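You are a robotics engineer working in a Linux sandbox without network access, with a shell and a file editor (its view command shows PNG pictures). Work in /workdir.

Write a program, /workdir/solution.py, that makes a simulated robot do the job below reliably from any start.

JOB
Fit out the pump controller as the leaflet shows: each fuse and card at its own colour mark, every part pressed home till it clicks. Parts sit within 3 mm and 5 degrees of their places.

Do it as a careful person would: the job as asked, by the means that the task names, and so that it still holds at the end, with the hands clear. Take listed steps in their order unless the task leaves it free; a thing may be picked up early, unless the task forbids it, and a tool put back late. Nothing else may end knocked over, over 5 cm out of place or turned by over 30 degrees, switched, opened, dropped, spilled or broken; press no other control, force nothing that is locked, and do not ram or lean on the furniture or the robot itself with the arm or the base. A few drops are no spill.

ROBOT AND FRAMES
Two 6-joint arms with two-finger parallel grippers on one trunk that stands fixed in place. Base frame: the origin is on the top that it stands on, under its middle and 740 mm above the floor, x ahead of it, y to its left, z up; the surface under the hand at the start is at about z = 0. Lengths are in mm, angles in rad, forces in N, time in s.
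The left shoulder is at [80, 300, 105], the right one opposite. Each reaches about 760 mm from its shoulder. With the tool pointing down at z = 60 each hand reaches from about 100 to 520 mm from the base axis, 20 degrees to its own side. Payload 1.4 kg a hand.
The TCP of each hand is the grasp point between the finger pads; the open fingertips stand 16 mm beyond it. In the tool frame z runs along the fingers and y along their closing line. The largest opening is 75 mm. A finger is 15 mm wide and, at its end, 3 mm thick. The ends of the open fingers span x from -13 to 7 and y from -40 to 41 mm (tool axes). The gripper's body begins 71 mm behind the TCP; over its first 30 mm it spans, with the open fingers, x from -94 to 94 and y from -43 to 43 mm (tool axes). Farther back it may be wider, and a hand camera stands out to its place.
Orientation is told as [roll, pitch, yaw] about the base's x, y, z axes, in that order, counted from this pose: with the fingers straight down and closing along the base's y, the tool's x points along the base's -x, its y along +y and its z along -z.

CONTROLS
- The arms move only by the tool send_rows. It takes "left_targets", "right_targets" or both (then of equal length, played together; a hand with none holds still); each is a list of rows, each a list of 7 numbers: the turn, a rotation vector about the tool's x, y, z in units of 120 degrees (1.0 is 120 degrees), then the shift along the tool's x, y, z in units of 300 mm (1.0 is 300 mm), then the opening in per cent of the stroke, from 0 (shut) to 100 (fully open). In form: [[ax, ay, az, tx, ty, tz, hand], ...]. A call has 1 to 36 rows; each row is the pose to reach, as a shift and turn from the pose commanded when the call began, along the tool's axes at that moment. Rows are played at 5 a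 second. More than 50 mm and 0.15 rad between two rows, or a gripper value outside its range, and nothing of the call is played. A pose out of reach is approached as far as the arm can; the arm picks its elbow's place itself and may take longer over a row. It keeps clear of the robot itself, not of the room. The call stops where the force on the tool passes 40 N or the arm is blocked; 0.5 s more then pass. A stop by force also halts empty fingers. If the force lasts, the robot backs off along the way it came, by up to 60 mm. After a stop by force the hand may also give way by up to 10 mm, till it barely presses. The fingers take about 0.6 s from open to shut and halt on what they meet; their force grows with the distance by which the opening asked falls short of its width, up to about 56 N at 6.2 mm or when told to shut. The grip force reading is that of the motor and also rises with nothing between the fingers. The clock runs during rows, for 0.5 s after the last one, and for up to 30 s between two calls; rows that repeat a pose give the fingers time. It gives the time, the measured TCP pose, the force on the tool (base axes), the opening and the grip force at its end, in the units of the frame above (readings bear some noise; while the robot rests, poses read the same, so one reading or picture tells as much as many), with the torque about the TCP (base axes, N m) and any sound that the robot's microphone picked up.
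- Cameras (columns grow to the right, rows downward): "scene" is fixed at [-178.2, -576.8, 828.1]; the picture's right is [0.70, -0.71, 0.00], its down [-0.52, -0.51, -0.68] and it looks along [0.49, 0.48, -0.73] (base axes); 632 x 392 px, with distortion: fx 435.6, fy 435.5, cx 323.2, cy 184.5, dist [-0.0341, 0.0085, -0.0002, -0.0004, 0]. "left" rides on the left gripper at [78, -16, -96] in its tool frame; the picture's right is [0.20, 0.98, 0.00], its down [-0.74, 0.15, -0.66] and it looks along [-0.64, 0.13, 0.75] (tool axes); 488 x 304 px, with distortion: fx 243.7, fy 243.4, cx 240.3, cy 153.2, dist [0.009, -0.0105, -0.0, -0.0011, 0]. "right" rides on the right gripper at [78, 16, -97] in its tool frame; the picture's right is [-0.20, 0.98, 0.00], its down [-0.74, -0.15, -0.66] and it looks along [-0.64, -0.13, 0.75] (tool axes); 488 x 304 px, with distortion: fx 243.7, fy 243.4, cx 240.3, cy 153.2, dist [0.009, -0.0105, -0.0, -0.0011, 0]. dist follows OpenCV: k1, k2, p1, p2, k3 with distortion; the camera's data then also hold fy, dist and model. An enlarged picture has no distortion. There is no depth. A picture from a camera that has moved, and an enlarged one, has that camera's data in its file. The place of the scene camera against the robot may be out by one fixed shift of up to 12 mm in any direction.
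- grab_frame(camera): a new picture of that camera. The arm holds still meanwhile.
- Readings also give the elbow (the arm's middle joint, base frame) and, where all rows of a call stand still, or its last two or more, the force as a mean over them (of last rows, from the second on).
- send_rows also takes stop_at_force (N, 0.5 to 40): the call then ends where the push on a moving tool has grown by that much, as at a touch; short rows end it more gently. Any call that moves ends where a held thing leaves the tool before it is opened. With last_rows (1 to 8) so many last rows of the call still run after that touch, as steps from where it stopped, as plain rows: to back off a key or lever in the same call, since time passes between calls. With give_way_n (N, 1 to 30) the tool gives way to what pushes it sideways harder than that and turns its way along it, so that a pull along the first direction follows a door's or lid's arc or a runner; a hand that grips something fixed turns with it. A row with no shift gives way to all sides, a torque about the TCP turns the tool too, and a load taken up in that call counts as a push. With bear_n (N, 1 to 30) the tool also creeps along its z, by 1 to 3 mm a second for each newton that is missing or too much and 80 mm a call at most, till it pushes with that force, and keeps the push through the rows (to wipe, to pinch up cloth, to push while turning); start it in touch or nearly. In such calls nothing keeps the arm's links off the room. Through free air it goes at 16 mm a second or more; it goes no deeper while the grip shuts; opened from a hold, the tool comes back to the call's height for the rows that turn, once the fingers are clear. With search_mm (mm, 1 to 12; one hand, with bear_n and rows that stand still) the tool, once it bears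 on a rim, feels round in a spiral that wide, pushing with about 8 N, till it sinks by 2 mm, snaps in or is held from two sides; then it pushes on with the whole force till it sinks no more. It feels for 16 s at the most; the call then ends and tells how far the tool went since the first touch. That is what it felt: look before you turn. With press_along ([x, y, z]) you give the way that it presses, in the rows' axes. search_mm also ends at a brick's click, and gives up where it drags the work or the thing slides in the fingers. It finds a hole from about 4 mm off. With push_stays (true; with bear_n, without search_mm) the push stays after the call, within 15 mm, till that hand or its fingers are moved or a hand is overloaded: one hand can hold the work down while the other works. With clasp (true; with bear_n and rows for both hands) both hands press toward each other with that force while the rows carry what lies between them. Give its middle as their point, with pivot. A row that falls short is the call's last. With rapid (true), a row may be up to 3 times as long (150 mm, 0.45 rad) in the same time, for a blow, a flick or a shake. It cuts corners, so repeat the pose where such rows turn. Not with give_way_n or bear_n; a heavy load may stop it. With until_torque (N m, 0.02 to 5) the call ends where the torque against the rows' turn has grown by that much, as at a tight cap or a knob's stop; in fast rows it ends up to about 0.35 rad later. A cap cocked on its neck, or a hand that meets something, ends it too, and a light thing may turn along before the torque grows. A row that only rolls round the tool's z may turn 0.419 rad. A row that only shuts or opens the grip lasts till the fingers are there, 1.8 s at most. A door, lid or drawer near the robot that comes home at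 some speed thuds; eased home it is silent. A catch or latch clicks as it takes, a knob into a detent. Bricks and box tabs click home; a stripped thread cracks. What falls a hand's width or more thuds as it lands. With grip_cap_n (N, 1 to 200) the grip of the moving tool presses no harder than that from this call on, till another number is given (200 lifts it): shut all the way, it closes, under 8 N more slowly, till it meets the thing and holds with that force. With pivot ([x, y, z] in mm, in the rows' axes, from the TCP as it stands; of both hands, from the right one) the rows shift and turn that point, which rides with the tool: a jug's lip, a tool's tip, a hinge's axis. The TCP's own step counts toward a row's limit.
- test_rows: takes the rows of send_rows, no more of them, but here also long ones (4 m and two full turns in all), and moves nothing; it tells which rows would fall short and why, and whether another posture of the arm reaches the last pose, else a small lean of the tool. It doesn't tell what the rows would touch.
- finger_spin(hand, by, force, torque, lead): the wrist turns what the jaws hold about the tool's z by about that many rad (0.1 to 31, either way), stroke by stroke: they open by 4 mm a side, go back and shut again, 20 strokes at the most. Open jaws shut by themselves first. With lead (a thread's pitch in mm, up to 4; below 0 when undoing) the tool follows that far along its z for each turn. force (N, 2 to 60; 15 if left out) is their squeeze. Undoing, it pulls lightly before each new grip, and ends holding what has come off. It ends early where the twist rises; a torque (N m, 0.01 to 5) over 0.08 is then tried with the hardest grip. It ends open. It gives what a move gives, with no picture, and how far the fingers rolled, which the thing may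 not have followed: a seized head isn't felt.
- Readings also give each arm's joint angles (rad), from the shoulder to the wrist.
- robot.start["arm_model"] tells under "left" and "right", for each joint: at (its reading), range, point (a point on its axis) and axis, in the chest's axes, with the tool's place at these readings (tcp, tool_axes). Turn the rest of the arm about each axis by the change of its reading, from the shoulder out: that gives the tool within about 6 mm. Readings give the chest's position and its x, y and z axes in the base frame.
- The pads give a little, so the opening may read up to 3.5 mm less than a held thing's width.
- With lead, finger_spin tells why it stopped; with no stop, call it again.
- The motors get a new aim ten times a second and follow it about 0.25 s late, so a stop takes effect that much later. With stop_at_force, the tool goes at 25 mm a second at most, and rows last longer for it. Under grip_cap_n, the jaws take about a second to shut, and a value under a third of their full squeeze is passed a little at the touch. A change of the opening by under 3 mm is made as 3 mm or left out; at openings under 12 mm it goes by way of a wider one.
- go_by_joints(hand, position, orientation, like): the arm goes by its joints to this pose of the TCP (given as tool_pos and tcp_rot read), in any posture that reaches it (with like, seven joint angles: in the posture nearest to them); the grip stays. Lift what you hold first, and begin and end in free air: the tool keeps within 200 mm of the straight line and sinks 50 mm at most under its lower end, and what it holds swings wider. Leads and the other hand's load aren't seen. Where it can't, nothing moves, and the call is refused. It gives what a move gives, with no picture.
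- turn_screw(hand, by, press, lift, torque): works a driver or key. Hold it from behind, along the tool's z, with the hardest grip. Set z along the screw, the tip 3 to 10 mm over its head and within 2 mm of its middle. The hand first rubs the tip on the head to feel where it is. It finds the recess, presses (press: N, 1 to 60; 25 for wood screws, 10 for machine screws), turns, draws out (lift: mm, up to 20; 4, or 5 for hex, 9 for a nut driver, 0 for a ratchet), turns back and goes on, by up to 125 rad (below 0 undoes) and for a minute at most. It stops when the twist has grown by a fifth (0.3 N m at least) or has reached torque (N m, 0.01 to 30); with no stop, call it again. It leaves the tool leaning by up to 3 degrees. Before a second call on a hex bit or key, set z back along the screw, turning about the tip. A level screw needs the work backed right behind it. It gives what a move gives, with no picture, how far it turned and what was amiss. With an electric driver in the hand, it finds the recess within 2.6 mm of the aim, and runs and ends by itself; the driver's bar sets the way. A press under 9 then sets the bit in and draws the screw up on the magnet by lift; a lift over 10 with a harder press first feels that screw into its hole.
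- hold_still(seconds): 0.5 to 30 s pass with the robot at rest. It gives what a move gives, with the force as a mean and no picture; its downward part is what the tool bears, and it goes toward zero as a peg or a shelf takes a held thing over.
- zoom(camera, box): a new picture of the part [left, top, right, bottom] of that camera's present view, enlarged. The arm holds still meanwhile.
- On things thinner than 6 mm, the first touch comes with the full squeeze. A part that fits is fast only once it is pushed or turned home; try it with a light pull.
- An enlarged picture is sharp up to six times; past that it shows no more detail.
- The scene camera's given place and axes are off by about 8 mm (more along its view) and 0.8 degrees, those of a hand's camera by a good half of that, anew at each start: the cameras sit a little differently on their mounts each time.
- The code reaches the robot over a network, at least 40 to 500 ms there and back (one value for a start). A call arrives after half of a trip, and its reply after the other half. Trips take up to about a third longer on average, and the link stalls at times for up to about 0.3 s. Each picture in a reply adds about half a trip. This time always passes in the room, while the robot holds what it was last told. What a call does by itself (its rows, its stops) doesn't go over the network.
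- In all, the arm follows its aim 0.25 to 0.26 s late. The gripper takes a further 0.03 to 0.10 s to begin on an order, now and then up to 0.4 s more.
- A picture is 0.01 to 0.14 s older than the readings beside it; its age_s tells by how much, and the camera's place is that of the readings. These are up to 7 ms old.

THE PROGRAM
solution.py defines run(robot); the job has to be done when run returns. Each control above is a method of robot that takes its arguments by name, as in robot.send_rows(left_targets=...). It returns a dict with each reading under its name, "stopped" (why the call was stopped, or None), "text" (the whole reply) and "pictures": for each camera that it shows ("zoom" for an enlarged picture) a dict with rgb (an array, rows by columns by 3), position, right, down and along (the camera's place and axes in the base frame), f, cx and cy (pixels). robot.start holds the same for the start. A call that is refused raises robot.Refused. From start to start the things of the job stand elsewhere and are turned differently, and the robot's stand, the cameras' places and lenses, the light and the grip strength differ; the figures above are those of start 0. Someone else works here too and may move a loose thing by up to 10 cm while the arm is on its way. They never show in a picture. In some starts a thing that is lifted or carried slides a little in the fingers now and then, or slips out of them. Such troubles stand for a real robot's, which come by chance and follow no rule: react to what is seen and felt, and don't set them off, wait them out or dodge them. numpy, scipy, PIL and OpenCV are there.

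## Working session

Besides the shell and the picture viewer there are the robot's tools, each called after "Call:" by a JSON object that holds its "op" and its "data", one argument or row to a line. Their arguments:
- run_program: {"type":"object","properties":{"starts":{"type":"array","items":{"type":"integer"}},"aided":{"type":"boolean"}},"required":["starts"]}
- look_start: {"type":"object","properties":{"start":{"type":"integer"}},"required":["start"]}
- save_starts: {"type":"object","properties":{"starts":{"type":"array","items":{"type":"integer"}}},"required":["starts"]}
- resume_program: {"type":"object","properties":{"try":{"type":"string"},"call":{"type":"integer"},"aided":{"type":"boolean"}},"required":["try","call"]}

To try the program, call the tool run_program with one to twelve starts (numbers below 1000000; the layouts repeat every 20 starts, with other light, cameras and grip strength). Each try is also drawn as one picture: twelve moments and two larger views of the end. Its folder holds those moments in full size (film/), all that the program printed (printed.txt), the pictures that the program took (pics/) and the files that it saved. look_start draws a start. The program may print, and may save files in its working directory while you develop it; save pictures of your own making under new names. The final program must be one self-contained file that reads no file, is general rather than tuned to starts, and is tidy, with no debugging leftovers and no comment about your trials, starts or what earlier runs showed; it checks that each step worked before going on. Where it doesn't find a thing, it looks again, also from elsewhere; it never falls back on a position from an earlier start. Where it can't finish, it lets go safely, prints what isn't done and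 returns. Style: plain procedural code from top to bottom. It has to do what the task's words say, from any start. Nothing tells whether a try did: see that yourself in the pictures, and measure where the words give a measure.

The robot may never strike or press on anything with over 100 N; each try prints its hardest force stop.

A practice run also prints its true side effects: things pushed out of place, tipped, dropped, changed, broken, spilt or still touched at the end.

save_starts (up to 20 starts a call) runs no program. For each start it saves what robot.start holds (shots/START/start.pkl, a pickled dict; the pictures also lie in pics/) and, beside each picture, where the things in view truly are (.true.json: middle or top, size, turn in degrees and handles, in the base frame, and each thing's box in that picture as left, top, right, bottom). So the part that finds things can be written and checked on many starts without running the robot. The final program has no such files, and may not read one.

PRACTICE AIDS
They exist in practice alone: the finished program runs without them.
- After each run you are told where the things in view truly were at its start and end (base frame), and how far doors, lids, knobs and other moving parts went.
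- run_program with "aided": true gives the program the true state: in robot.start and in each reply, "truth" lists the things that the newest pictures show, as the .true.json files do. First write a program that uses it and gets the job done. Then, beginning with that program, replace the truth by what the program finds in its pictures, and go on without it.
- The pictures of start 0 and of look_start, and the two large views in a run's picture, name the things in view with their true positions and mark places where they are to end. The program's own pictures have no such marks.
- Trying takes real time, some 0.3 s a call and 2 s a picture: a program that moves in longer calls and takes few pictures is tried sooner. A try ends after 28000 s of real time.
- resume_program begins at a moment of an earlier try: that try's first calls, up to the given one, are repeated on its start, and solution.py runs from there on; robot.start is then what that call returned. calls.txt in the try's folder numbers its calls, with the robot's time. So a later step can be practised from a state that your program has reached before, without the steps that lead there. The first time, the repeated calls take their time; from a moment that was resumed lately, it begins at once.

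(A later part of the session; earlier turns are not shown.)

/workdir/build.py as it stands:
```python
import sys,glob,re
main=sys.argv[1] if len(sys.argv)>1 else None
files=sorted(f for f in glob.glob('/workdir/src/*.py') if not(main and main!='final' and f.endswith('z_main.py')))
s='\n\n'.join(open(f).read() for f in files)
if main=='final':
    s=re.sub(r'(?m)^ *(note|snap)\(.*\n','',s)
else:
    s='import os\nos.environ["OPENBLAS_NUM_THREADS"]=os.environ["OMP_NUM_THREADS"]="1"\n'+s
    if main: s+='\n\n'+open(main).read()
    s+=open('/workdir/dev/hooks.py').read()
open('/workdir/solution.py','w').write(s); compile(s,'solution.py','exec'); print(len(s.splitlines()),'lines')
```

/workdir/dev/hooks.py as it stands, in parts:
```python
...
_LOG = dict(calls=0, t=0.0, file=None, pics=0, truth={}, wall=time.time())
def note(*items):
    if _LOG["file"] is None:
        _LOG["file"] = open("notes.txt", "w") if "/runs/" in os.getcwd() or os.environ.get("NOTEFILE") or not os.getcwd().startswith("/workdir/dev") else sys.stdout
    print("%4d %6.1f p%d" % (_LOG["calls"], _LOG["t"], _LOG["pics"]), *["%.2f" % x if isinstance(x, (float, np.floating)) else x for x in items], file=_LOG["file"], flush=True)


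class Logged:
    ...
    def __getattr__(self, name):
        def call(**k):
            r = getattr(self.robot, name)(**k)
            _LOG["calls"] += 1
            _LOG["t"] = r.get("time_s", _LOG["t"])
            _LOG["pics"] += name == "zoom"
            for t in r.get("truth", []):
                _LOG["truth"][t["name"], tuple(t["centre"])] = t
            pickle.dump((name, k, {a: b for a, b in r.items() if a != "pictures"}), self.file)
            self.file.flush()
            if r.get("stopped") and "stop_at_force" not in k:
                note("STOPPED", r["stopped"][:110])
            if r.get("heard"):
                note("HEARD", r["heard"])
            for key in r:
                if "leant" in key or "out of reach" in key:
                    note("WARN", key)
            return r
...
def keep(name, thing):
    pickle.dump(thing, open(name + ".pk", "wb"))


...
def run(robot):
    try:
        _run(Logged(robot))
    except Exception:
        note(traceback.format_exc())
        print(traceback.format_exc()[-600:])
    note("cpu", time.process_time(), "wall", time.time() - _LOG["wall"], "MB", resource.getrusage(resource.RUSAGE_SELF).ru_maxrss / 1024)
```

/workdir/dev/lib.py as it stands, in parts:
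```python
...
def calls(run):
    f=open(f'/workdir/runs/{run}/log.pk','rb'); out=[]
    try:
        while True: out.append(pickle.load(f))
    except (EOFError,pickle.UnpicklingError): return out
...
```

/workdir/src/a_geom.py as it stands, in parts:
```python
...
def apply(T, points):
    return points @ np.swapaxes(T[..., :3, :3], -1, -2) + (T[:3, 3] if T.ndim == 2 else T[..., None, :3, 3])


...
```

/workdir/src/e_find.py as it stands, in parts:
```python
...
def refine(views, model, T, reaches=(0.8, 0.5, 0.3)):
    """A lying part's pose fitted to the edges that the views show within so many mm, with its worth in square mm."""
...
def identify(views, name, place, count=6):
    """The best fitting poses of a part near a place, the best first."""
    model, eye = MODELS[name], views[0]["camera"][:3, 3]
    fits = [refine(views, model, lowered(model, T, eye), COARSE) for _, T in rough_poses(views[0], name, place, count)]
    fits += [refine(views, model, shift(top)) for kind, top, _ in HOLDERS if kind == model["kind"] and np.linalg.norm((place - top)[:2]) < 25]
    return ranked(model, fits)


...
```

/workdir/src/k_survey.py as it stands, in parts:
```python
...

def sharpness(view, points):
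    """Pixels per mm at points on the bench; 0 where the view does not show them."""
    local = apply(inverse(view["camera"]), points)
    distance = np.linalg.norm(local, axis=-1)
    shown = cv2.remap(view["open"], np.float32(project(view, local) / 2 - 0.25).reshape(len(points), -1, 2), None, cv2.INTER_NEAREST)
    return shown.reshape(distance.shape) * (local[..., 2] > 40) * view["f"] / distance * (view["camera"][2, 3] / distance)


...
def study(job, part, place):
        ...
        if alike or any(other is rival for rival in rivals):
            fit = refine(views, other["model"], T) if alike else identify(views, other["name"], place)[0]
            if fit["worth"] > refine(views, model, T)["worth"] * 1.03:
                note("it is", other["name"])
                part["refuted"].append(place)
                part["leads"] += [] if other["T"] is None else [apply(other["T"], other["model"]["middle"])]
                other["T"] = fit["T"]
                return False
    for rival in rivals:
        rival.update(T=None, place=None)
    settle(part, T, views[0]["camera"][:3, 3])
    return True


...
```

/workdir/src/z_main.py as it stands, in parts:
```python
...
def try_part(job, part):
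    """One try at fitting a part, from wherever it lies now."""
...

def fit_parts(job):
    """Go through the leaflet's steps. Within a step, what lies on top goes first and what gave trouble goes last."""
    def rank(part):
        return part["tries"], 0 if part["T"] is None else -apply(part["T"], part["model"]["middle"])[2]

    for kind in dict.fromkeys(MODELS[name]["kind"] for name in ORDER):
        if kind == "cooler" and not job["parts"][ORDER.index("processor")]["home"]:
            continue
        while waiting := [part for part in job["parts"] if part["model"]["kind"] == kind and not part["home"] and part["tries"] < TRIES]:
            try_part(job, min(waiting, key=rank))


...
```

```bash
cd /workdir; pkill -f sim.py; grep "RESULT\|LOST\|Trace\|put down\|no way\|slip" dev/s12.txt | cut -c1-100 | tr '\n' ';'; python - <<'E'
def sub(f,a,b):
    s=open('src/'+f).read(); assert s.count(a)==1,(f,a,s.count(a)); open('src/'+f,'w').write(s.replace(a,b))
sub('k_survey.py','''    for rival in rivals:
        rival.update''','''    if part["name"] in LOOKALIKES and identify(views, LOOKALIKES[part["name"]], place)[0]["worth"] > refine(views, model, T)["worth"] * 1.03:
        note("it is a", LOOKALIKES[part["name"]])
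        part["refuted"].append(place)
        return False
    for rival in rivals:
        rival.update''')
sub('k_survey.py','''

def sharpness(''','''LOOKALIKES = {"converter": "relay", "green fuse": "plug", "processor": "white card"}


def sharpness(''')
s=open('dev/hooks.py').read()
s=s.replace('''            r = getattr(self.robot, name)(**k)
''','''            if _LOG["t"] > _LOG.get("limit", 1e9):
                raise TimeoutError("dev limit")
            r = getattr(self.robot, name)(**k)
''')
open('dev/hooks.py','w').write(s)
open('dev/part.py','w').write('''
def fit_parts(job):
    start = int(os.getcwd().split("start")[-1]); _LOG["limit"] = LIMIT
    keep("lay", [p["T"] for p in job["parts"]]); keep("arms", job["arms"])
    for word in SUBSETS[start].split(","):
        group = [p for p in job["parts"] if word in p["name"] and not p["home"] and not p["tries"]]
        part = min(group, key=lambda p: 0 if p["T"] is None else -apply(p["T"], p["model"]["middle"])[2])
        while not part["home"] and part["tries"] < 3:
            try_part(job, part)
''')
s=open('build.py').read()
s=s.replace("if not(main and main!='final' and f.endswith('z_main.py'))","").replace("    if main: s+='\\n\\n'+open(main).read()","    for m in sys.argv[1:]: s+='\\n\\n'+open(m).read()")
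open('build.py','w').write(s)
E
cat > dev/sub.py <<'E'
LIMIT = 560
SUBSETS = {20: "wireless,red fuse,converter,plug", 22: "plug,processor,cooler,fuse", 24: "green fuse,relay,red card", 28: "converter,plug,white card,relay",
           32: "card,card,fuse,relay", 26: "converter,processor,cooler,plug", 31: "relay,fuse,card,plug", 37: "fuse,converter,plug,card"}
E
python build.py dev/part.py dev/sub.py
```

```text
 144  231.4 p56 RESULT wireless True; 149  242.6 p58 no way to pick; 153  248.2 p60 no way to pick; 187  306.6 p68 put down converter [-195.33   54.6    16.34] 11; 187  306.6 p68 RESULT converter False; 395  613.0 p163 RESULT processor True; 408  636.6 p167 sim slip; 409  641.4 p167 LOST cooler [-133.6    61.21   99.64]; 409  641.4 p167 RESULT cooler False; 468  743.8 p186 RESULT cooler True; 498  787.4 p195 RESULT yellow fuse True; 540  849.2 p207 RESULT green fuse True; 593  941.6 p222 RESULT red fuse True; 658 1053.4 p240 RESULT blue fuse True; 702 1120.6 p253 RESULT plug True; 745 1197.6 p265 RESULT plug True; 796 1285.2 p280 RESULT plug True; 838 1353.8 p290 sim slip; 839 1360.0 p290 LOST plug [ -51.67 -124.08   76.16]; 840 1360.0 p291 RESULT plug False; 886 1436.4 p308 RESULT plug True;2471 lines
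```

Call:
{"op": "run_program", "data": {
  "starts": [20,22,24,28,32,26,31,37],
  "aided": true
}}

```text
start 20: the program ran to its end; ended at 561 s after 257 calls; force stops 0; side effects: none; picture: runs/015_start20/film.png
truly, at the start (base frame, mm): converter module middle [414.0, 306.0, 18.0], turned -90.0 degrees; wireless module middle [191.0, 338.0, 8.0], turned -109.0 degrees; processor module middle [478.0, 197.0, 17.0], turned 114.0 degrees; finned cooler middle [264.0, 321.0, 19.0], turned -26.0 degrees; red blade fuse middle [302.0, -351.0, 11.0], turned 149.0 degrees; yellow blade fuse middle [328.0, -273.0, 11.0], turned -149.0 degrees; blue blade fuse middle [340.0, -499.0, 3.0], turned 14.0 degrees; green blade fuse middle [231.0, -302.0, 11.0], turned -62.0 degrees; terminal plug middle [173.0, -206.0, 7.0], turned -61.0 degrees; terminal plug middle [192.0, -439.0, 7.0], turned -166.0 degrees; terminal plug middle [232.0, -476.0, 7.0], turned 9.0 degrees; terminal plug middle [239.0, -390.0, 15.0], turned 2.0 degrees; cube relay middle [462.0, -44.0, 21.0], turned -114.0 degrees; cube relay middle [467.0, -291.0, 21.0], turned 122.0 degrees; cube relay middle [369.0, -270.0, 21.0], turned -110.0 degrees; cube relay middle [395.0, -408.0, 29.0], turned -90.0 degrees
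truly, at the end (base frame, mm): converter module middle [414.0, 306.0, 18.0], turned -90.0 degrees; wireless module middle [280.0, -18.0, 32.0], turned -91.0 degrees; processor module middle [478.0, 197.0, 17.0], turned 114.0 degrees; finned cooler middle [264.0, 321.0, 19.0], turned -26.0 degrees; red blade fuse middle [105.0, -26.0, 3.0], turned 90.0 degrees; yellow blade fuse middle [328.0, -273.0, 11.0], turned -149.0 degrees; blue blade fuse middle [340.0, -499.0, 3.0], turned 14.0 degrees; green blade fuse middle [231.0, -302.0, 11.0], turned -62.0 degrees; terminal plug middle [173.0, -206.0, 7.0], turned -61.0 degrees; terminal plug middle [192.0, -439.0, 7.0], turned -166.0 degrees; terminal plug middle [232.0, -476.0, 7.0], turned 9.0 degrees; terminal plug middle [239.0, -390.0, 15.0], turned 2.0 degrees; cube relay middle [462.0, -44.0, 21.0], turned -114.0 degrees; cube relay middle [467.0, -291.0, 21.0], turned 123.0 degrees; cube relay middle [369.0, -270.0, 21.0], turned -110.0 degrees; cube relay middle [395.0, -408.0, 29.0], turned -90.0 degrees
ion.py", line 1194, in creep
    if glide(job, arm, goal @ shift(0, 0, -back)):
       ~~~~~^^^^^^^^^^^^^^^^^^^^^^^^^^^^^^^^^^^^^
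  File "solution.py", line 1188, in glide
    return follow(job, arm, np.clip(path, LOWEST - 0.012, HIGHEST + 0.012), opening, pace)
  File "solution.py", line 1147, in follow
    reply = send(job, arm, inverse(origin) @ chunk, opening)
  File "solution.py", line 1119, in send
    reply = job["robot"].send_rows(**{arm["name"] + "_targets": rows.tolist()}, **options)
  File "solution.py", line 2418, in call
    raise TimeoutError("dev limit")
TimeoutError: dev limit

start 22: the program ran to its end; ended at 563 s after 316 calls; force stops 0; side effects: ctl kit is still touched; picture: runs/015_start22/film.png
truly, at the start (base frame, mm): converter module middle [515.0, 401.0, 18.0], turned -30.0 degrees; wireless module middle [220.0, 515.0, 16.0], turned 75.0 degrees; processor module middle [442.0, 448.0, 20.0], turned 180.0 degrees; finned cooler middle [113.0, 458.0, 11.0], turned 87.0 degrees; red blade fuse middle [303.0, -150.0, 11.0], turned 180.0 degrees; yellow blade fuse middle [355.0, -64.0, 11.0], turned 29.0 degrees; blue blade fuse middle [344.0, -200.0, 11.0], turned 30.0 degrees; green blade fuse middle [352.0, -106.0, 11.0], turned -45.0 degrees; terminal plug middle [172.0, -60.0, 7.0], turned 73.0 degrees; terminal plug middle [377.0, -262.0, 7.0], turned -45.0 degrees; terminal plug middle [182.0, -194.0, 7.0], turned -40.0 degrees; terminal plug middle [239.0, -83.0, 15.0], turned -89.0 degrees; cube relay middle [491.0, 137.0, 21.0], turned -153.0 degrees; cube relay middle [444.0, -75.0, 21.0], turned 145.0 degrees; cube relay middle [442.0, -145.0, 21.0], turned 136.0 degrees; cube relay middle [489.0, -131.0, 21.0], turned 103.0 degrees
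truly, at the end (base frame, mm): converter module middle [515.0, 358.0, 10.0], turned -93.0 degrees; wireless module middle [110.0, 357.0, 71.0], turned 85.0 degrees; processor module middle [333.0, 333.0, 73.0], turned -170.0 degrees; finned cooler middle [113.0, 458.0, 11.0], turned 87.0 degrees; yellow blade fuse middle [339.0, -184.0, 23.0], turned 40.0 degrees; blue blade fuse middle [354.0, -318.0, 13.0], turned 40.0 degrees; green blade fuse middle [344.0, -226.0, 20.0], turned -35.0 degrees; terminal plug middle [380.0, -360.0, 7.0], turned -80.0 degrees; cube relay middle [436.0, 30.0, 48.0], turned -80.0 degrees; cube relay middle [428.0, -181.0, 33.0], turned -80.0 degrees; cube relay middle [438.0, -250.0, 28.0], turned -80.0 degrees; cube relay middle [481.0, -228.0, 29.0], turned -80.0 degrees; red output card middle [236.0, 238.0, 77.0], turned -80.0 degrees; white sensor card middle [185.0, 330.0, 4.0], turned -79.0 degrees; yellow input card middle [280.0, 207.0, 60.0], turned -2.0 degrees; controller backplane middle [276.0, 20.0, 50.0], turned -80.0 degrees
lose_look
    return photograph(job, arm, place, np.linalg.norm(model["size"]) * 1.2 + 25, [part] + rivals)
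  File "solution.py", line 1350, in photograph
    view = picture_of(job, arm, middle, size)
  File "solution.py", line 1340, in picture_of
    return view_of(job["robot"].zoom(camera=arm["name"], box=np.r_[middle - size / 2, middle + size / 2].tolist())["pictures"]["zoom"])
                   ~~~~~~~~~~~~~~~~~^^^^^^^^^^^^^^^^^^^^^^^^^^^^^^^^^^^^^^^^^^^^^^^^^^^^^^^^^^^^^^^^^^^^^^^^^^^^^^
  File "solution.py", line 2418, in call
    raise TimeoutError("dev limit")
TimeoutError: dev limit

start 24: the program ran to its end; ended at 420 s after 210 calls; force stops 0; side effects: none; picture: runs/015_start24/film.png
truly, at the start (base frame, mm): converter module middle [369.0, 115.0, 18.0], turned 177.0 degrees; wireless module middle [294.0, 54.0, 16.0], turned -157.0 degrees; processor module middle [467.0, -1.0, 17.0], turned 170.0 degrees; finned cooler middle [134.0, 84.0, 11.0], turned -76.0 degrees; red blade fuse middle [308.0, -585.0, 11.0], turned -80.0 degrees; yellow blade fuse middle [341.0, -468.0, 11.0], turned 52.0 degrees; blue blade fuse middle [352.0, -612.0, 11.0], turned -45.0 degrees; green blade fuse middle [284.0, -503.0, 11.0], turned 178.0 degrees; terminal plug middle [209.0, -397.0, 15.0], turned 30.0 degrees; terminal plug middle [391.0, -656.0, 7.0], turned 102.0 degrees; terminal plug middle [253.0, -691.0, 7.0], turned 64.0 degrees; terminal plug middle [349.0, -544.0, 15.0], turned -90.0 degrees; cube relay middle [504.0, -412.0, 21.0], turned 111.0 degrees; cube relay middle [487.0, -513.0, 21.0], turned 156.0 degrees; cube relay middle [395.0, -554.0, 29.0], turned -90.0 degrees; cube relay middle [425.0, -509.0, 21.0], turned 138.0 degrees
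truly, at the end (base frame, mm): converter module middle [369.0, 115.0, 18.0], turned 177.0 degrees; wireless module middle [294.0, 54.0, 16.0], turned -157.0 degrees; processor module middle [467.0, -1.0, 17.0], turned 170.0 degrees; finned cooler middle [134.0, 84.0, 11.0], turned -76.0 degrees; red blade fuse middle [308.0, -585.0, 11.0], turned -80.0 degrees; yellow blade fuse middle [341.0, -468.0, 11.0], turned 52.0 degrees; blue blade fuse middle [352.0, -612.0, 11.0], turned -45.0 degrees; green blade fuse middle [284.0, -503.0, 11.0], turned 178.0 degrees; terminal plug middle [209.0, -397.0, 15.0], turned 30.0 degrees; terminal plug middle [391.0, -656.0, 7.0], turned 102.0 degrees; terminal plug middle [253.0, -691.0, 7.0], turned 64.0 degrees; terminal plug middle [349.0, -544.0, 15.0], turned -90.0 degrees; cube relay middle [504.0, -412.0, 21.0], turned 109.0 degrees; cube relay middle [487.0, -513.0, 21.0], turned 155.0 degrees; cube relay middle [384.0, -264.0, 43.0], turned -90.0 degrees; cube relay middle [425.0, -509.0, 21.0], turned 137.0 degrees
Not fitted: wireless, converter, processor, cooler, red fuse, yellow fuse, blue fuse, green fuse, plug, plug, plug, plug, relay, relay, relay, white card, yellow card

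start 28: the program ran to its end; ended at 562 s after 303 calls; force stops 0; side effects: ctl relay is still touched; picture: runs/015_start28/film.png
truly, at the start (base frame, mm): converter module middle [479.0, 263.0, 18.0], turned -74.0 degrees; wireless module middle [205.0, 289.0, 11.0], turned 24.0 degrees; processor module middle [483.0, 210.0, 17.0], turned -177.0 degrees; finned cooler middle [321.0, 272.0, 20.0], turned -90.0 degrees; red blade fuse middle [343.0, -411.0, 11.0], turned -89.0 degrees; yellow blade fuse middle [345.0, -244.0, 11.0], turned -36.0 degrees; blue blade fuse middle [379.0, -504.0, 3.0], turned 48.0 degrees; terminal plug middle [301.0, -238.0, 15.0], turned 28.0 degrees; terminal plug middle [179.0, -402.0, 7.0], turned -103.0 degrees; terminal plug middle [172.0, -306.0, 7.0], turned 124.0 degrees; cube relay middle [456.0, -71.0, 21.0], turned -178.0 degrees; cube relay middle [395.0, -298.0, 29.0], turned -90.0 degrees; cube relay middle [444.0, -328.0, 21.0], turned -132.0 degrees; cube relay middle [452.0, -278.0, 21.0], turned 173.0 degrees; red output card middle [327.0, 220.0, 17.0], turned -175.0 degrees; white sensor card middle [193.0, 129.0, 9.0], turned 172.0 degrees
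truly, at the end (base frame, mm): converter module middle [384.0, -20.0, 34.0], turned -90.0 degrees; wireless module middle [205.0, 289.0, 11.0], turned 24.0 degrees; processor module middle [483.0, 210.0, 17.0], turned -177.0 degrees; finned cooler middle [321.0, 272.0, 20.0], turned -90.0 degrees; red blade fuse middle [343.0, -411.0, 11.0], turned -89.0 degrees; yellow blade fuse middle [345.0, -244.0, 11.0], turned -36.0 degrees; blue blade fuse middle [379.0, -504.0, 3.0], turned 48.0 degrees; green blade fuse middle [235.0, -363.0, 11.0], turned 119.0 degrees; terminal plug middle [278.0, -64.0, 35.0], turned -90.0 degrees; terminal plug middle [179.0, -402.0, 7.0], turned -103.0 degrees; terminal plug middle [174.0, -357.0, 7.0], turned 103.0 degrees; terminal plug middle [172.0, -306.0, 7.0], turned 124.0 degrees; cube relay middle [456.0, -71.0, 21.0], turned -178.0 degrees; cube relay middle [385.0, -64.0, 75.0], turned -90.0 degrees; cube relay middle [444.0, -328.0, 21.0], turned -133.0 degrees; cube relay middle [452.0, -278.0, 21.0], turned 173.0 degrees
nsert
    photograph(job, arm, seat[:3, 3], 130, [part])
    ~~~~~~~~~~^^^^^^^^^^^^^^^^^^^^^^^^^^^^^^^^^^^^
  File "solution.py", line 1350, in photograph
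    view = picture_of(job, arm, middle, size)
  File "solution.py", line 1340, in picture_of
    return view_of(job["robot"].zoom(camera=arm["name"], box=np.r_[middle - size / 2, middle + size / 2].tolist())["pictures"]["zoom"])
                   ~~~~~~~~~~~~~~~~~^^^^^^^^^^^^^^^^^^^^^^^^^^^^^^^^^^^^^^^^^^^^^^^^^^^^^^^^^^^^^^^^^^^^^^^^^^^^^^
  File "solution.py", line 2418, in call
    raise TimeoutError("dev limit")
TimeoutError: dev limit

start 32: the program ran to its end; ended at 466 s after 274 calls; force stops 0; side effects: none; picture: runs/015_start32/film.png
truly, at the start (base frame, mm): converter module middle [492.0, 325.0, 18.0], turned -167.0 degrees; wireless module middle [304.0, 332.0, 16.0], turned -129.0 degrees; processor module middle [367.0, 327.0, 18.0], turned 96.0 degrees; finned cooler middle [203.0, 354.0, 11.0], turned -151.0 degrees; red blade fuse middle [349.0, -336.0, 11.0], turned -96.0 degrees; yellow blade fuse middle [325.0, -242.0, 20.0], turned -90.0 degrees; blue blade fuse middle [259.0, -459.0, 3.0], turned 86.0 degrees; green blade fuse middle [347.0, -287.0, 11.0], turned -52.0 degrees; terminal plug middle [193.0, -161.0, 8.0], turned 49.0 degrees; terminal plug middle [187.0, -384.0, 7.0], turned -175.0 degrees; terminal plug middle [381.0, -463.0, 7.0], turned -10.0 degrees; terminal plug middle [338.0, -493.0, 7.0], turned -21.0 degrees; cube relay middle [456.0, -244.0, 21.0], turned 125.0 degrees; cube relay middle [436.0, -313.0, 21.0], turned 112.0 degrees; cube relay middle [503.0, -313.0, 21.0], turned 170.0 degrees; cube relay middle [395.0, -408.0, 29.0], turned -90.0 degrees
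truly, at the end (base frame, mm): converter module middle [492.0, 325.0, 18.0], turned -167.0 degrees; wireless module middle [304.0, 332.0, 16.0], turned -129.0 degrees; processor module middle [367.0, 327.0, 18.0], turned 96.0 degrees; finned cooler middle [203.0, 354.0, 11.0], turned -151.0 degrees; red blade fuse middle [349.0, -336.0, 11.0], turned -96.0 degrees; yellow blade fuse middle [332.0, -100.0, 34.0], turned -90.0 degrees; blue blade fuse middle [259.0, -459.0, 3.0], turned 86.0 degrees; green blade fuse middle [347.0, -287.0, 11.0], turned -52.0 degrees; terminal plug middle [193.0, -161.0, 8.0], turned 49.0 degrees; terminal plug middle [187.0, -384.0, 7.0], turned -175.0 degrees; terminal plug middle [381.0, -463.0, 7.0], turned -10.0 degrees; terminal plug middle [338.0, -493.0, 7.0], turned -21.0 degrees; cube relay middle [456.0, -244.0, 21.0], turned 123.0 degrees; cube relay middle [436.0, -313.0, 21.0], turned 109.0 degrees; cube relay middle [503.0, -313.0, 21.0], turned 170.0 degrees; cube relay middle [384.0, -64.0, 43.0], turned -90.0 degrees
Not fitted: wireless, converter, processor, cooler, red fuse, blue fuse, green fuse, plug, plug, plug, plug, relay, relay, relay, yellow card

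start 26: the program ran to its end; ended at 563 s after 343 calls; force stops 0; side effects: none; picture: runs/015_start26/film.png
truly, at the start (base frame, mm): converter module middle [429.0, 334.0, 21.0], turned 166.0 degrees; processor module middle [352.0, 410.0, 18.0], turned 136.0 degrees; finned cooler middle [191.0, 352.0, 11.0], turned 91.0 degrees; red blade fuse middle [347.0, -233.0, 11.0], turned -40.0 degrees; yellow blade fuse middle [352.0, -148.0, 11.0], turned 22.0 degrees; green blade fuse middle [313.0, -176.0, 11.0], turned 106.0 degrees; terminal plug middle [168.0, -98.0, 7.0], turned 128.0 degrees; terminal plug middle [182.0, -255.0, 7.0], turned -140.0 degrees; terminal plug middle [170.0, -188.0, 7.0], turned 3.0 degrees; terminal plug middle [376.0, -398.0, 7.0], turned -37.0 degrees; cube relay middle [499.0, 149.0, 21.0], turned 117.0 degrees; cube relay middle [488.0, -216.0, 21.0], turned -137.0 degrees; cube relay middle [441.0, -175.0, 21.0], turned 144.0 degrees; cube relay middle [433.0, -313.0, 21.0], turned 154.0 degrees; red output card middle [331.0, 272.0, 32.0], turned -90.0 degrees; white sensor card middle [233.0, 275.0, 12.0], turned -79.0 degrees
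truly, at the end (base frame, mm): converter module middle [134.0, -14.0, 10.0], turned -60.0 degrees; processor module middle [352.0, 410.0, 18.0], turned 136.0 degrees; finned cooler middle [191.0, 352.0, 11.0], turned 91.0 degrees; red blade fuse middle [347.0, -233.0, 11.0], turned -41.0 degrees; yellow blade fuse middle [352.0, -148.0, 11.0], turned 22.0 degrees; blue blade fuse middle [242.0, -393.0, 3.0], turned 113.0 degrees; green blade fuse middle [313.0, -176.0, 11.0], turned 106.0 degrees; terminal plug middle [168.0, -98.0, 7.0], turned 128.0 degrees; terminal plug middle [182.0, -255.0, 7.0], turned -140.0 degrees; terminal plug middle [170.0, -188.0, 7.0], turned 3.0 degrees; terminal plug middle [376.0, -398.0, 7.0], turned -37.0 degrees; cube relay middle [499.0, 150.0, 21.0], turned 130.0 degrees; cube relay middle [488.0, -216.0, 21.0], turned -137.0 degrees; cube relay middle [441.0, -174.0, 21.0], turned 145.0 degrees; cube relay middle [433.0, -313.0, 21.0], turned 155.0 degrees; red output card middle [331.0, 272.0, 32.0], turned -90.0 degrees
ution.py", line 1443, in sweep
    views.append(photograph(job, arm))
                 ~~~~~~~~~~^^^^^^^^^^
  File "solution.py", line 1350, in photograph
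    view = picture_of(job, arm, middle, size)
  File "solution.py", line 1340, in picture_of
    return view_of(job["robot"].zoom(camera=arm["name"], box=np.r_[middle - size / 2, middle + size / 2].tolist())["pictures"]["zoom"])
                   ~~~~~~~~~~~~~~~~~^^^^^^^^^^^^^^^^^^^^^^^^^^^^^^^^^^^^^^^^^^^^^^^^^^^^^^^^^^^^^^^^^^^^^^^^^^^^^^
  File "solution.py", line 2418, in call
    raise TimeoutError("dev limit")
TimeoutError: dev limit

start 31: the program ran to its end; ended at 561 s after 302 calls; force stops 1, the hardest at 40 N; side effects: ctl card red is still touched; picture: runs/015_start31/film.png
truly, at the start (base frame, mm): converter module middle [363.0, 309.0, 13.0], turned -168.0 degrees; wireless module middle [293.0, 273.0, 16.0], turned -133.0 degrees; processor module middle [423.0, 291.0, 16.0], turned 91.0 degrees; finned cooler middle [235.0, 287.0, 14.0], turned 127.0 degrees; red blade fuse middle [302.0, -438.0, 11.0], turned 0.0 degrees; yellow blade fuse middle [338.0, -319.0, 11.0], turned 174.0 degrees; blue blade fuse middle [360.0, -526.0, 3.0], turned 160.0 degrees; green blade fuse middle [248.0, -372.0, 11.0], turned -95.0 degrees; terminal plug middle [303.0, -280.0, 15.0], turned 53.0 degrees; terminal plug middle [289.0, -522.0, 7.0], turned -118.0 degrees; terminal plug middle [177.0, -441.0, 7.0], turned -128.0 degrees; terminal plug middle [234.0, -502.0, 7.0], turned 162.0 degrees; cube relay middle [488.0, -272.0, 21.0], turned -144.0 degrees; cube relay middle [434.0, -330.0, 21.0], turned -149.0 degrees; cube relay middle [496.0, -371.0, 21.0], turned 140.0 degrees; cube relay middle [395.0, -458.0, 29.0], turned -90.0 degrees
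truly, at the end (base frame, mm): converter module middle [363.0, 309.0, 13.0], turned -168.0 degrees; wireless module middle [293.0, 273.0, 16.0], turned -133.0 degrees; processor module middle [423.0, 291.0, 15.0], turned 90.0 degrees; finned cooler middle [235.0, 288.0, 14.0], turned 129.0 degrees; red blade fuse middle [302.0, -438.0, 11.0], turned 0.0 degrees; yellow blade fuse middle [332.0, -150.0, 33.0], turned 90.0 degrees; blue blade fuse middle [360.0, -526.0, 3.0], turned 160.0 degrees; green blade fuse middle [248.0, -372.0, 11.0], turned -95.0 degrees; terminal plug middle [303.0, -280.0, 15.0], turned 53.0 degrees; terminal plug middle [289.0, -522.0, 7.0], turned -118.0 degrees; terminal plug middle [177.0, -441.0, 7.0], turned -128.0 degrees; terminal plug middle [234.0, -502.0, 7.0], turned 162.0 degrees; cube relay middle [488.0, -272.0, 21.0], turned -144.0 degrees; cube relay middle [434.0, -330.0, 21.0], turned -154.0 degrees; cube relay middle [496.0, -371.0, 21.0], turned 139.0 degrees; cube relay middle [384.0, -114.0, 43.0], turned -90.0 degrees
0], plan[1])
    ~~~~~~~~~^^^^^^^^^^^^^^^^^^^^^^^^^^^^^
  File "solution.py", line 2101, in hand_over
    park(job, leaver)
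    ~~~~^^^^^^^^^^^^^
  File "solution.py", line 1175, in park
    return not follow(job, arm, path)
               ~~~~~~^^^^^^^^^^^^^^^^
  File "solution.py", line 1147, in follow
    reply = send(job, arm, inverse(origin) @ chunk, opening)
  File "solution.py", line 1119, in send
    reply = job["robot"].send_rows(**{arm["name"] + "_targets": rows.tolist()}, **options)
  File "solution.py", line 2418, in call
    raise TimeoutError("dev limit")
TimeoutError: dev limit

start 37: the program ran to its end; ended at 564 s after 317 calls; force stops 0; side effects: ctl card red is still touched; picture: runs/015_start37/film.png
truly, at the start (base frame, mm): converter module middle [390.0, 359.0, 10.0], turned 38.0 degrees; processor module middle [535.0, 214.0, 17.0], turned 32.0 degrees; finned cooler middle [318.0, 327.0, 19.0], turned -148.0 degrees; red blade fuse middle [293.0, -327.0, 11.0], turned -152.0 degrees; blue blade fuse middle [294.0, -474.0, 3.0], turned -171.0 degrees; terminal plug middle [179.0, -235.0, 7.0], turned 23.0 degrees; terminal plug middle [158.0, -274.0, 7.0], turned 117.0 degrees; terminal plug middle [164.0, -332.0, 7.0], turned 121.0 degrees; terminal plug middle [375.0, -454.0, 7.0], turned -59.0 degrees; cube relay middle [478.0, -253.0, 21.0], turned -139.0 degrees; cube relay middle [395.0, -298.0, 29.0], turned -90.0 degrees; cube relay middle [510.0, -299.0, 21.0], turned -177.0 degrees; cube relay middle [447.0, -329.0, 21.0], turned -145.0 degrees; white sensor card middle [125.0, 41.0, 4.0], turned 106.0 degrees; yellow input card middle [378.0, 190.0, 17.0], turned -98.0 degrees; controller kit board middle [375.0, -50.0, 11.0], turned -90.0 degrees
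truly, at the end (base frame, mm): converter module middle [390.0, 359.0, 10.0], turned 38.0 degrees; wireless module middle [161.0, 262.0, 8.0], turned -171.0 degrees; processor module middle [535.0, 214.0, 17.0], turned 32.0 degrees; finned cooler middle [318.0, 327.0, 19.0], turned -148.0 degrees; blue blade fuse middle [294.0, -474.0, 3.0], turned -171.0 degrees; terminal plug middle [179.0, -235.0, 7.0], turned 23.0 degrees; terminal plug middle [158.0, -274.0, 7.0], turned 117.0 degrees; terminal plug middle [164.0, -332.0, 7.0], turned 121.0 degrees; cube relay middle [478.0, -253.0, 21.0], turned -138.0 degrees; cube relay middle [395.0, -298.0, 29.0], turned -90.0 degrees; cube relay middle [510.0, -299.0, 21.0], turned -176.0 degrees; red output card middle [181.0, -34.0, 104.0], turned -146.0 degrees; white sensor card middle [125.0, 41.0, 4.0], turned 106.0 degrees; yellow input card middle [378.0, 190.0, 17.0], turned -98.0 degrees; controller backplane middle [330.0, -50.0, 21.0], turned -90.0 degrees; controller kit board middle [375.0, -50.0, 11.0], turned -90.0 degrees
d
    view = photograph(job, arm, apply(T, model["middle"]), span_of(model) + 2 * slack, [part], fix=False)
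  File "solution.py", line 1350, in photograph
    view = picture_of(job, arm, middle, size)
  File "solution.py", line 1340, in picture_of
    return view_of(job["robot"].zoom(camera=arm["name"], box=np.r_[middle - size / 2, middle + size / 2].tolist())["pictures"]["zoom"])
                   ~~~~~~~~~~~~~~~~~^^^^^^^^^^^^^^^^^^^^^^^^^^^^^^^^^^^^^^^^^^^^^^^^^^^^^^^^^^^^^^^^^^^^^^^^^^^^^^
  File "solution.py", line 2418, in call
    raise TimeoutError("dev limit")
TimeoutError: dev limit
```

```bash
cd /workdir; sed -i 's/^    except Exception:$/    except TimeoutError:\n        note("time limit")\n    except Exception:/' dev/hooks.py; cat > dev/n.sh <<'E'
#!/bin/bash
# n.sh run [from] [to]: compact notes
awk -v a=${2:-0} -v b=${3:-99999} '$2+0>=a && $2+0<=b && $1 ~ /^[0-9]+$/' /workdir/runs/$1/notes.txt | grep -v " fix .* True\|spotted\| land \|HEARD snap" | cut -c6- | sed 's/  */ /g; s/\[ /[/g; s/ \]/]/g' | cut -c1-${4:-150}
E
chmod +x dev/n.sh; dev/n.sh 015_start22 100 420
```

```text
 113.3 p27 fix left False 0.36 204 3.04 [0.02 0.06 -0.06] [-0.33 0.02 0.01]
 162.9 p43 TRY plug 1
 193.4 p44 study plug [-91.23 -232.49 14.32] [1. 0.03 0.04] [1712.86 1550.96 1507.88] 2.62 0.47 2.62
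 203.0 p45 study plug [-90.81 -232.83 14.86] [1. -0. -0.] [2002.9 1678.15 1585.85] 2.70 0.54 2.80
 203.0 p45 plan plug 2.57 ('right', 'y', 0.96, 0.3) ('left', 'x', 0.82, 0.7)
 211.2 p46 before pick 0.53 2.91 [-0. 0.39 -0. -0.08 0.01 0.05]
 211.2 p46 pick right 4 2.26 [-0. -0. -1.] [-86.84 -232.73 26.21]
 217.3 p46 crept [0.8 -0.18 1.02]
 218.6 p46 shut 19.00 20.30
 220.5 p47 in hand 0.69 2.88 142 [-0.02 0.14 0.04 -0.52 -0.12 0.03] 0.00
 220.5 p47 plan plug 2.97 ('right', 'y', 0.99, 0.0) ('left', 'x', 0.82, 0.7)
 224.7 p48 in hand 0.68 2.96 144 [0. -0.18 0.04 0.02 -0.15 -0.02] 0.00
 232.4 p49 to take 0.52 2.24 96 [0.14 0.22 -0.09 1.8 -0.46 1.18]
 238.2 p49 crept [-0.86 -0.92 0.64]
 238.2 p49 giver pushed 0.00 0.00
 239.6 p49 shut 12.80 13.90
 246.6 p50 in hand 0.47 2.76 148 [0.23 0.29 0.05 -1.01 0.19 -0.25] 0.00
 246.6 p50 plan plug 0.39 ('left', 'x', 0.92, 0.4)
 250.7 p52 in hand 0.40 1.38 147 [0.11 0.01 0. 0.1 0.23 -0.25] 0.00
 259.2 p53 watcher [0.87 -0. -0.5] 0.21
 259.2 p54 watched True 0.54 2.00 51 [0.08 -0.04 0.08 -0.04 -0.17 -0.34]
 264.5 p54 PUSH plug 0 True [-0.41 -1.37 0.2 0.4 0.01 -2.04] [0. 0.]
 265.7 p54 eased -0.16 True
 269.1 p55 seated? plug 0.48 1.14 [-0.62 -0.91 0. -0.16 0.03 0.01]
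 269.1 p55 RESULT plug True
 269.1 p55 TRY processor 1
 272.7 p56 study processor [110.99 297.79 20.74] [0.01 0.03 1.] [4780.42 3338.75 3310.48] 1.76 0.47 1.76
 276.6 p57 study processor [110.9 298.02 20.07] [0. 0.01 1.] [4977.44 3496.57 1464.38] 2.09 0.49 2.42
 276.6 p57 plan processor 1.99 ('left', 'x', 0.71, 1.1)
 282.1 p58 before pick 0.56 2.43 [0.13 0.51 -0.06 0.1 0.04 -0.2]
 282.1 p58 pick left 5 7.00 [0.01 0.01 -1.] [111.65 297.75 40.01]
 289.6 p58 crept [1. -0.49 1.11]
 290.9 p58 shut 20.80 22.00
 292.8 p59 in hand 0.50 2.44 475 [-0.02 -1.43 -0.04 -0.09 0.13 0.62] 0.00
 292.8 p59 plan processor 0.36 ('left', 'x', 0.93, 0.4)
 297.1 p59 STOPPED stopped in row 12 (left hand): the held thing left the tool; the commanded pose is now the measured one
 297.1 p59 WARN the left upper arm leant on something, up to 7 N
 297.1 p59 LOST processor [-19.46 123.18 149.33]
 298.8 p60 fix left False 0.06 778 4.29 [-0.02 0.01 0.01] [0.11 -0.17 0.1]
 298.8 p61 fix left False 0.07 584 2.79 [-0.01 0.01 0.02] [-0.14 -0.02 -0.02]
 303.2 p61 RESULT processor False
 303.2 p61 TRY processor 2
 303.2 p61 search processor 135 [-18.65 123.62 129.72]
 305.4 p62 fix left False 0.12 614 2.84 [0.02 -0.3 -0.05] [0.44 -0.01 0.75]
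 307.9 p63 fix left False 0.07 777 2.83 [0.05 -0.08 0.04] [0.42 0.24 0.13]
 310.4 p64 fix left False 0.09 678 2.80 [0.01 -0.14 -0.02] [0.35 -0.14 0.25]
 313.6 p65 fix left False 0.12 818 2.77 [0.02 -0.18 0.02] [0.25 -0. 0.42]
 315.9 p66 fix left False 0.08 498 2.80 [-0.02 -0.01 0.01] [0.05 -0.13 -0.01]
 321.4 p67 fix left False 0.10 582 2.79 [-0.02 -0.39 0.05] [1.07 -0.01 0.64]
 324.1 p68 fix left False 0.12 843 2.83 [-0.03 -0.46 0.06] [0.74 0.08 1.15]
 326.7 p69 fix left False 0.08 867 2.85 [0.01 -0.02 0.16] [0.19 -0.23 -0.02]
 330.1 p70 fix left False 0.05 519 6.43 [0.08 0.1 0.1] [-0.76 0.59 0.13]
 330.1 p71 fix left False 0.07 769 2.86 [0.04 -0.01 0.05] [0.09 0.27 0.08]
 330.1 p71 study processor [32.76 202.05 26.63] [-0.13 -0.7 0.71] [3223.3 3193.08 3110.37] 1.98 0.28 1.98
 336.2 p72 fix left False 0.08 524 6.49 [-0.02 0.12 0.05] [-0.7 0.5 -0.58]
 336.2 p73 fix left False 0.11 540 2.89 [0.01 0.03 0.01] [-0.1 0.14 -0.09]
 336.2 p73 study processor [40.91 202.48 24.86] [-0.01 -0.09 1.] [4720.09 4027.16 2271.51] 2.31 0.49 2.11
 336.2 p73 plan processor 5.24 ('left', 'x', 0.71, 3.3)
 341.7 p74 fix left False 0.07 548 5.01 [-0.04 -0.05 -0.01] [0.05 -0.13 -0.04]
 341.7 p75 fix left False 0.09 638 2.84 [-0.03 -0.05 0.] [0.03 -0.09 0.06]
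 341.7 p75 before pick 0.52 2.47 [1.13 -0.37 -0.7 1.17 0.76 -0.42]
 341.7 p75 pick left 1 20.27 [0.19 0.02 -0.98] [39.3 201.09 45.21]
 348.1 p75 crept [1.17 0.54 -0.74]
 349.4 p75 shut 20.60 22.00
 351.3 p76 in hand 0.58 2.40 377 [0.22 -1.61 -0.05 0.12 0.13 -0.18] 0.00
 351.3 p76 plan processor 3.74 ('left', 'x', 0.6, 3.7)
 354.6 p76 STOPPED stopped in row 8 (left hand): the held thing left the tool; the commanded pose is now the measured one
 354.6 p76 LOST processor [-14.56 123.94 137.56]
 356.9 p76 WARN the left upper arm leant on something, up to 18 N
 356.9 p77 fix left False 0.06 734 4.43 [0. 0.01 0.] [-0.13 0.07 -0.06]
 356.9 p78 fix left False 0.07 481 2.90 [-0.01 -0.04 -0.] [0.34 -0.07 -0.11]
 356.9 p78 RESULT processor False
 356.9 p78 TRY processor 3
 356.9 p78 search processor 135 [-13.1 126.4 116.39]
 359.1 p78 STOPPED stopped in row 3 (left hand): the arm was blocked (upper arm on something outside); the commanded pose is now 
 359.1 p78 WARN the left upper arm leant on something, up to 46 N
 361.2 p79 fix left False 0.12 648 2.90 [0.01 -0.32 0.01] [0.87 -0.13 0.5]
 363.3 p80 fix left False 0.08 778 2.89 [-0.03 -0.18 0.04] [0.67 -0.21 0.36]
 366.0 p81 fix left False 0.09 731 2.87 [0.09 0.07 -0.09] [-0.21 -0.01 -0.09]
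 367.9 p81 WARN left hand out of reach, approached as far as the arm can
 367.9 p82 fix left False 0.07 605 2.94 [0.02 -0.03 0.02] [0.2 0.1 -0.08]
 373.8 p83 fix left False 0.08 562 2.90 [0.04 -0.03 0.03] [0.05 0.22 0.14]
 375.5 p83 STOPPED stopped in row 4 (left hand): the arm was blocked (upper arm on something outside); the commanded pose is now 
 375.5 p83 WARN the left upper arm leant on something, up to 22 N
 376.7 p83 STOPPED stopped in row 3 (left hand): the arm was blocked (upper arm on something outside); the commanded pose is now 
 376.7 p83 WARN the left upper arm leant on something, up to 38 N
 377.8 p83 STOPPED stopped in row 3 (left hand): the arm was blocked (upper arm on something outside); the commanded pose is now 
 377.8 p83 WARN the left upper arm leant on something, up to 39 N
 379.7 p83 WARN the left upper arm leant on something, up to 27 N
 379.7 p84 fix left False 0.11 525 2.91 [-0.09 -0.31 0.07] [0.63 -0.1 0.7]
 383.7 p85 fix left False 0.06 492 6.63 [0.01 0.04 0.01] [-0.21 0.03 0.1]
 383.7 p86 fix left False 0.07 592 2.90 [0.03 0.03 -0.01] [-0.22 0.17 0.06]
 383.7 p86 study processor [-0.3 190.51 26.08] [0.4 0.27 0.88] [870.11 857.96 843.48] 0.98 0.14 0.98
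 396.0 p87 fix right False 0.09 643 8.28 [-0.03 -0.01 -0.06] [0.37 -0.08 -0.29]
 396.0 p88 fix right False 0.10 431 3.57 [0.05 -0.02 -0.] [0.25 0.17 0.36]
 396.0 p88 study processor [7.52 236.21 30.12] [0.05 -0.05 1.] [533.65 486.75 -130.35] 0.45 0.18 1.92
 403.1 p89 fix left False 0.03 355 6.54 [0. 0. 0.] [-0.02 0.02 0.]
 403.1 p90 fix left False 0.09 608 2.91 [-0.09 -0.4 0.09] [1.19 0.01 1.12]
 403.1 p90 study processor [19.64 194.66 26.23] [-0.06 0.08 0.99] [2257.9 2022.53 1557.9] 1.02 0.28 1.02
 406.5 p91 fix right False 0.06 588 7.46 [0.19 -0.02 -0.02] [0.03 0.4 1.18]
 406.5 p92 fix right False 0.10 554 3.57 [-0.02 0.01 0.] [-0.12 -0.07 0.02]
 406.5 p92 study processor [-2.19 212.5 40.29] [-0.62 -0.46 0.63] [301.35 274.45 256.] 0.49 0.18 0.86
 416.8 p93 fix left False 0.05 565 6.58 [0.01 0. -0.] [-0.04 0.08 0.02]
 416.8 p94 fix left False 0.07 557 2.91 [-0.01 -0.01 0.01] [0.07 -0.03 -0.03]
 416.8 p94 study processor [9.52 194.09 31.26] [-0. -0.13 0.99] [2352.69 2338.02 2098.7] 1.40 0.22 1.40
```

View /workdir/runs/015_start22/film.png

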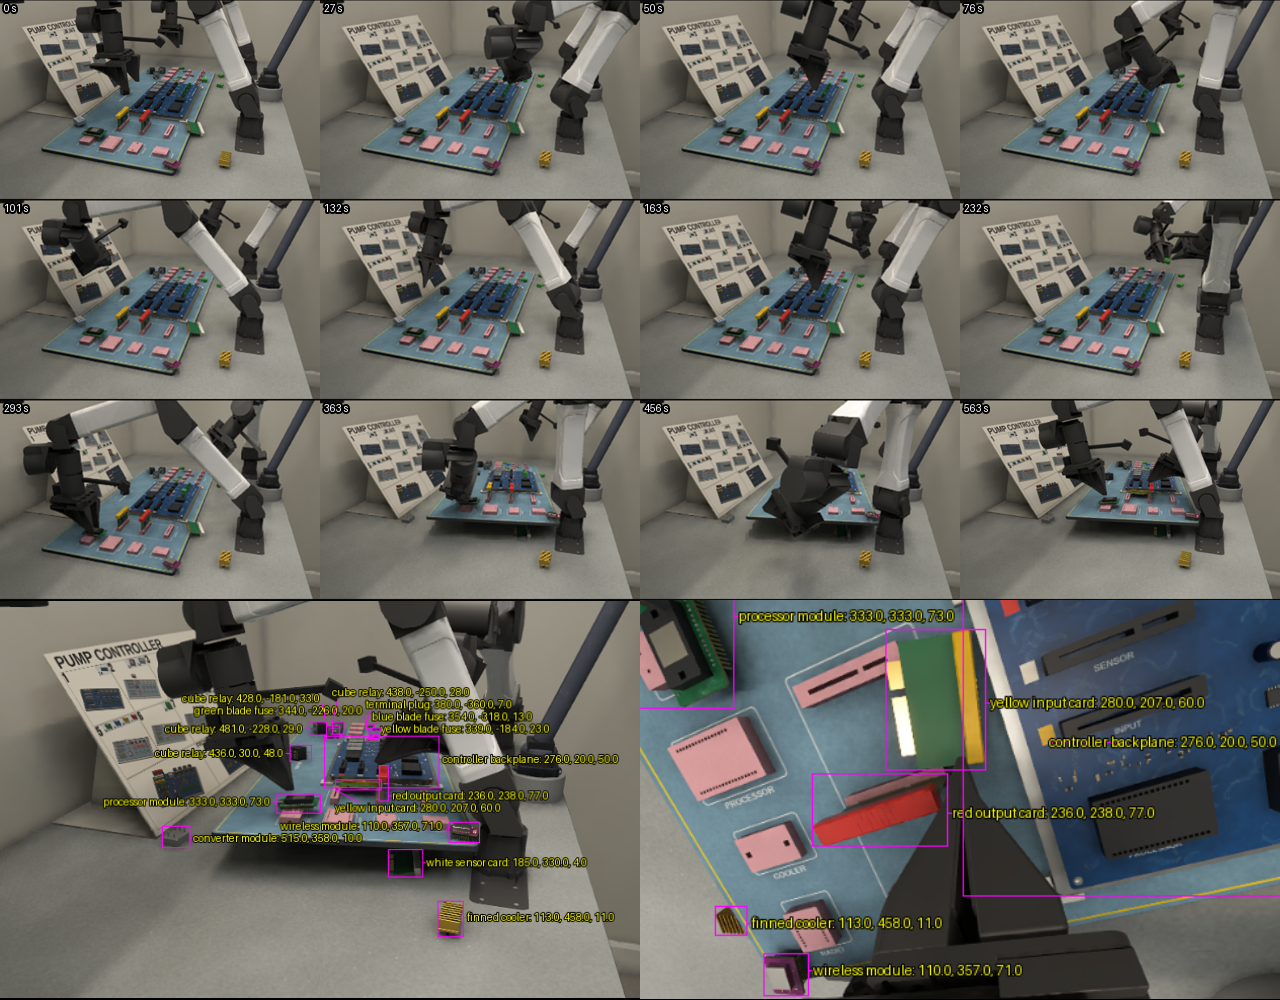

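```bash
cd /workdir; cat > dev/sh.py <<'E'
import sys,glob,cv2,numpy as np
# sh.py out run:n run:n ...  (snaps if there, else raw pics)
ims=[]
for a in sys.argv[1:]:
    run,ns=a.split(':')
    for n in ns.split(','):
        raw=n.endswith('r'); n=int(n.rstrip('r'))
        f=([] if raw else sorted(glob.glob(f'/workdir/runs/{run}/snaps/{n:03d}_*'))) or sorted(glob.glob(f'/workdir/runs/{run}/pics/*zoom*.png'))[n-1:n]
        im=cv2.resize(cv2.imread(f[0]),(488,304)); im=np.uint8(255*(im/255)**.8); cv2.putText(im,f'{run[-2:]} {n}',(4,14),0,.5,(0,255,255),1); ims.append(im)
c=3 if len(ims)>4 else 2
while len(ims)%c: ims.append(ims[0]*0)
cv2.imwrite('/workdir/v/s.png',np.vstack([np.hstack(ims[i:i+c]) for i in range(0,len(ims),c)]))
E
ls runs/015_start22/pics | head -5; python dev/sh.py 015_start22:56,57,58,59; cat > dev/f.py <<'E'
from lib import *
c=calls(sys.argv[1])[1:]; a,b=float(sys.argv[2]),float(sys.argv[3])
for n,k,r in c:
    if n=='send_rows' and a<=r['time_s']<=b:
        h='left' if 'left_targets' in k else 'right'
        print(r['time_s'],h,len(k[h+'_targets']),r[h+'_tool_pos'],r[h+'_contact_force'],r[h+'_torque'],r[h+'_width'],r.get('heard',''))
E
cd dev; python f.py 015_start22 280 300
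```

```text
000_left.json
000_left.png
000_right.json
000_right.png
000_scene.json
282.1 left 13 [440.1, 452.2, 69.2] [-3.6, -0.8, -1.5] [-0.03, 0.0, -0.03] 33.0 
284.3 left 3 [440.7, 449.2, 64.9] [0.2, 0.3, -0.4] [0.0, 0.07, -0.03] 33.0 
285.7 left 3 [440.7, 450.2, 54.4] [6.8, 1.9, 0.7] [0.02, 0.03, 0.03] 33.0 
287.0 left 3 [441.9, 449.1, 46.4] [0.5, 0.5, 0.3] [-0.01, 0.04, 0.01] 33.0 
288.3 left 3 [442.0, 448.8, 41.0] [0.3, 1.0, 0.5] [0.05, 0.02, 0.0] 33.0 
289.6 left 3 [440.2, 449.2, 38.0] [0.6, -0.6, -0.1] [0.0, 0.0, 0.03] 33.0 
290.9 left 2 [440.1, 450.7, 38.0] [2.6, 0.9, 2.6] [-0.02, 0.04, -0.02] 20.8 
292.8 left 6 [440.0, 449.7, 41.4] [-5.7, -1.4, -14.1] [0.03, 0.02, 0.0] 20.8 
297.1 left 16 [311.4, 274.4, 148.8] [1.0, 0.0, 2.1] [0.05, -0.04, -0.03] 0.0 
298.8 left 5 [281.5, 249.4, 77.4] [0.8, 0.6, 1.5] [-0.01, 0.01, 0.01] 0.0 
```

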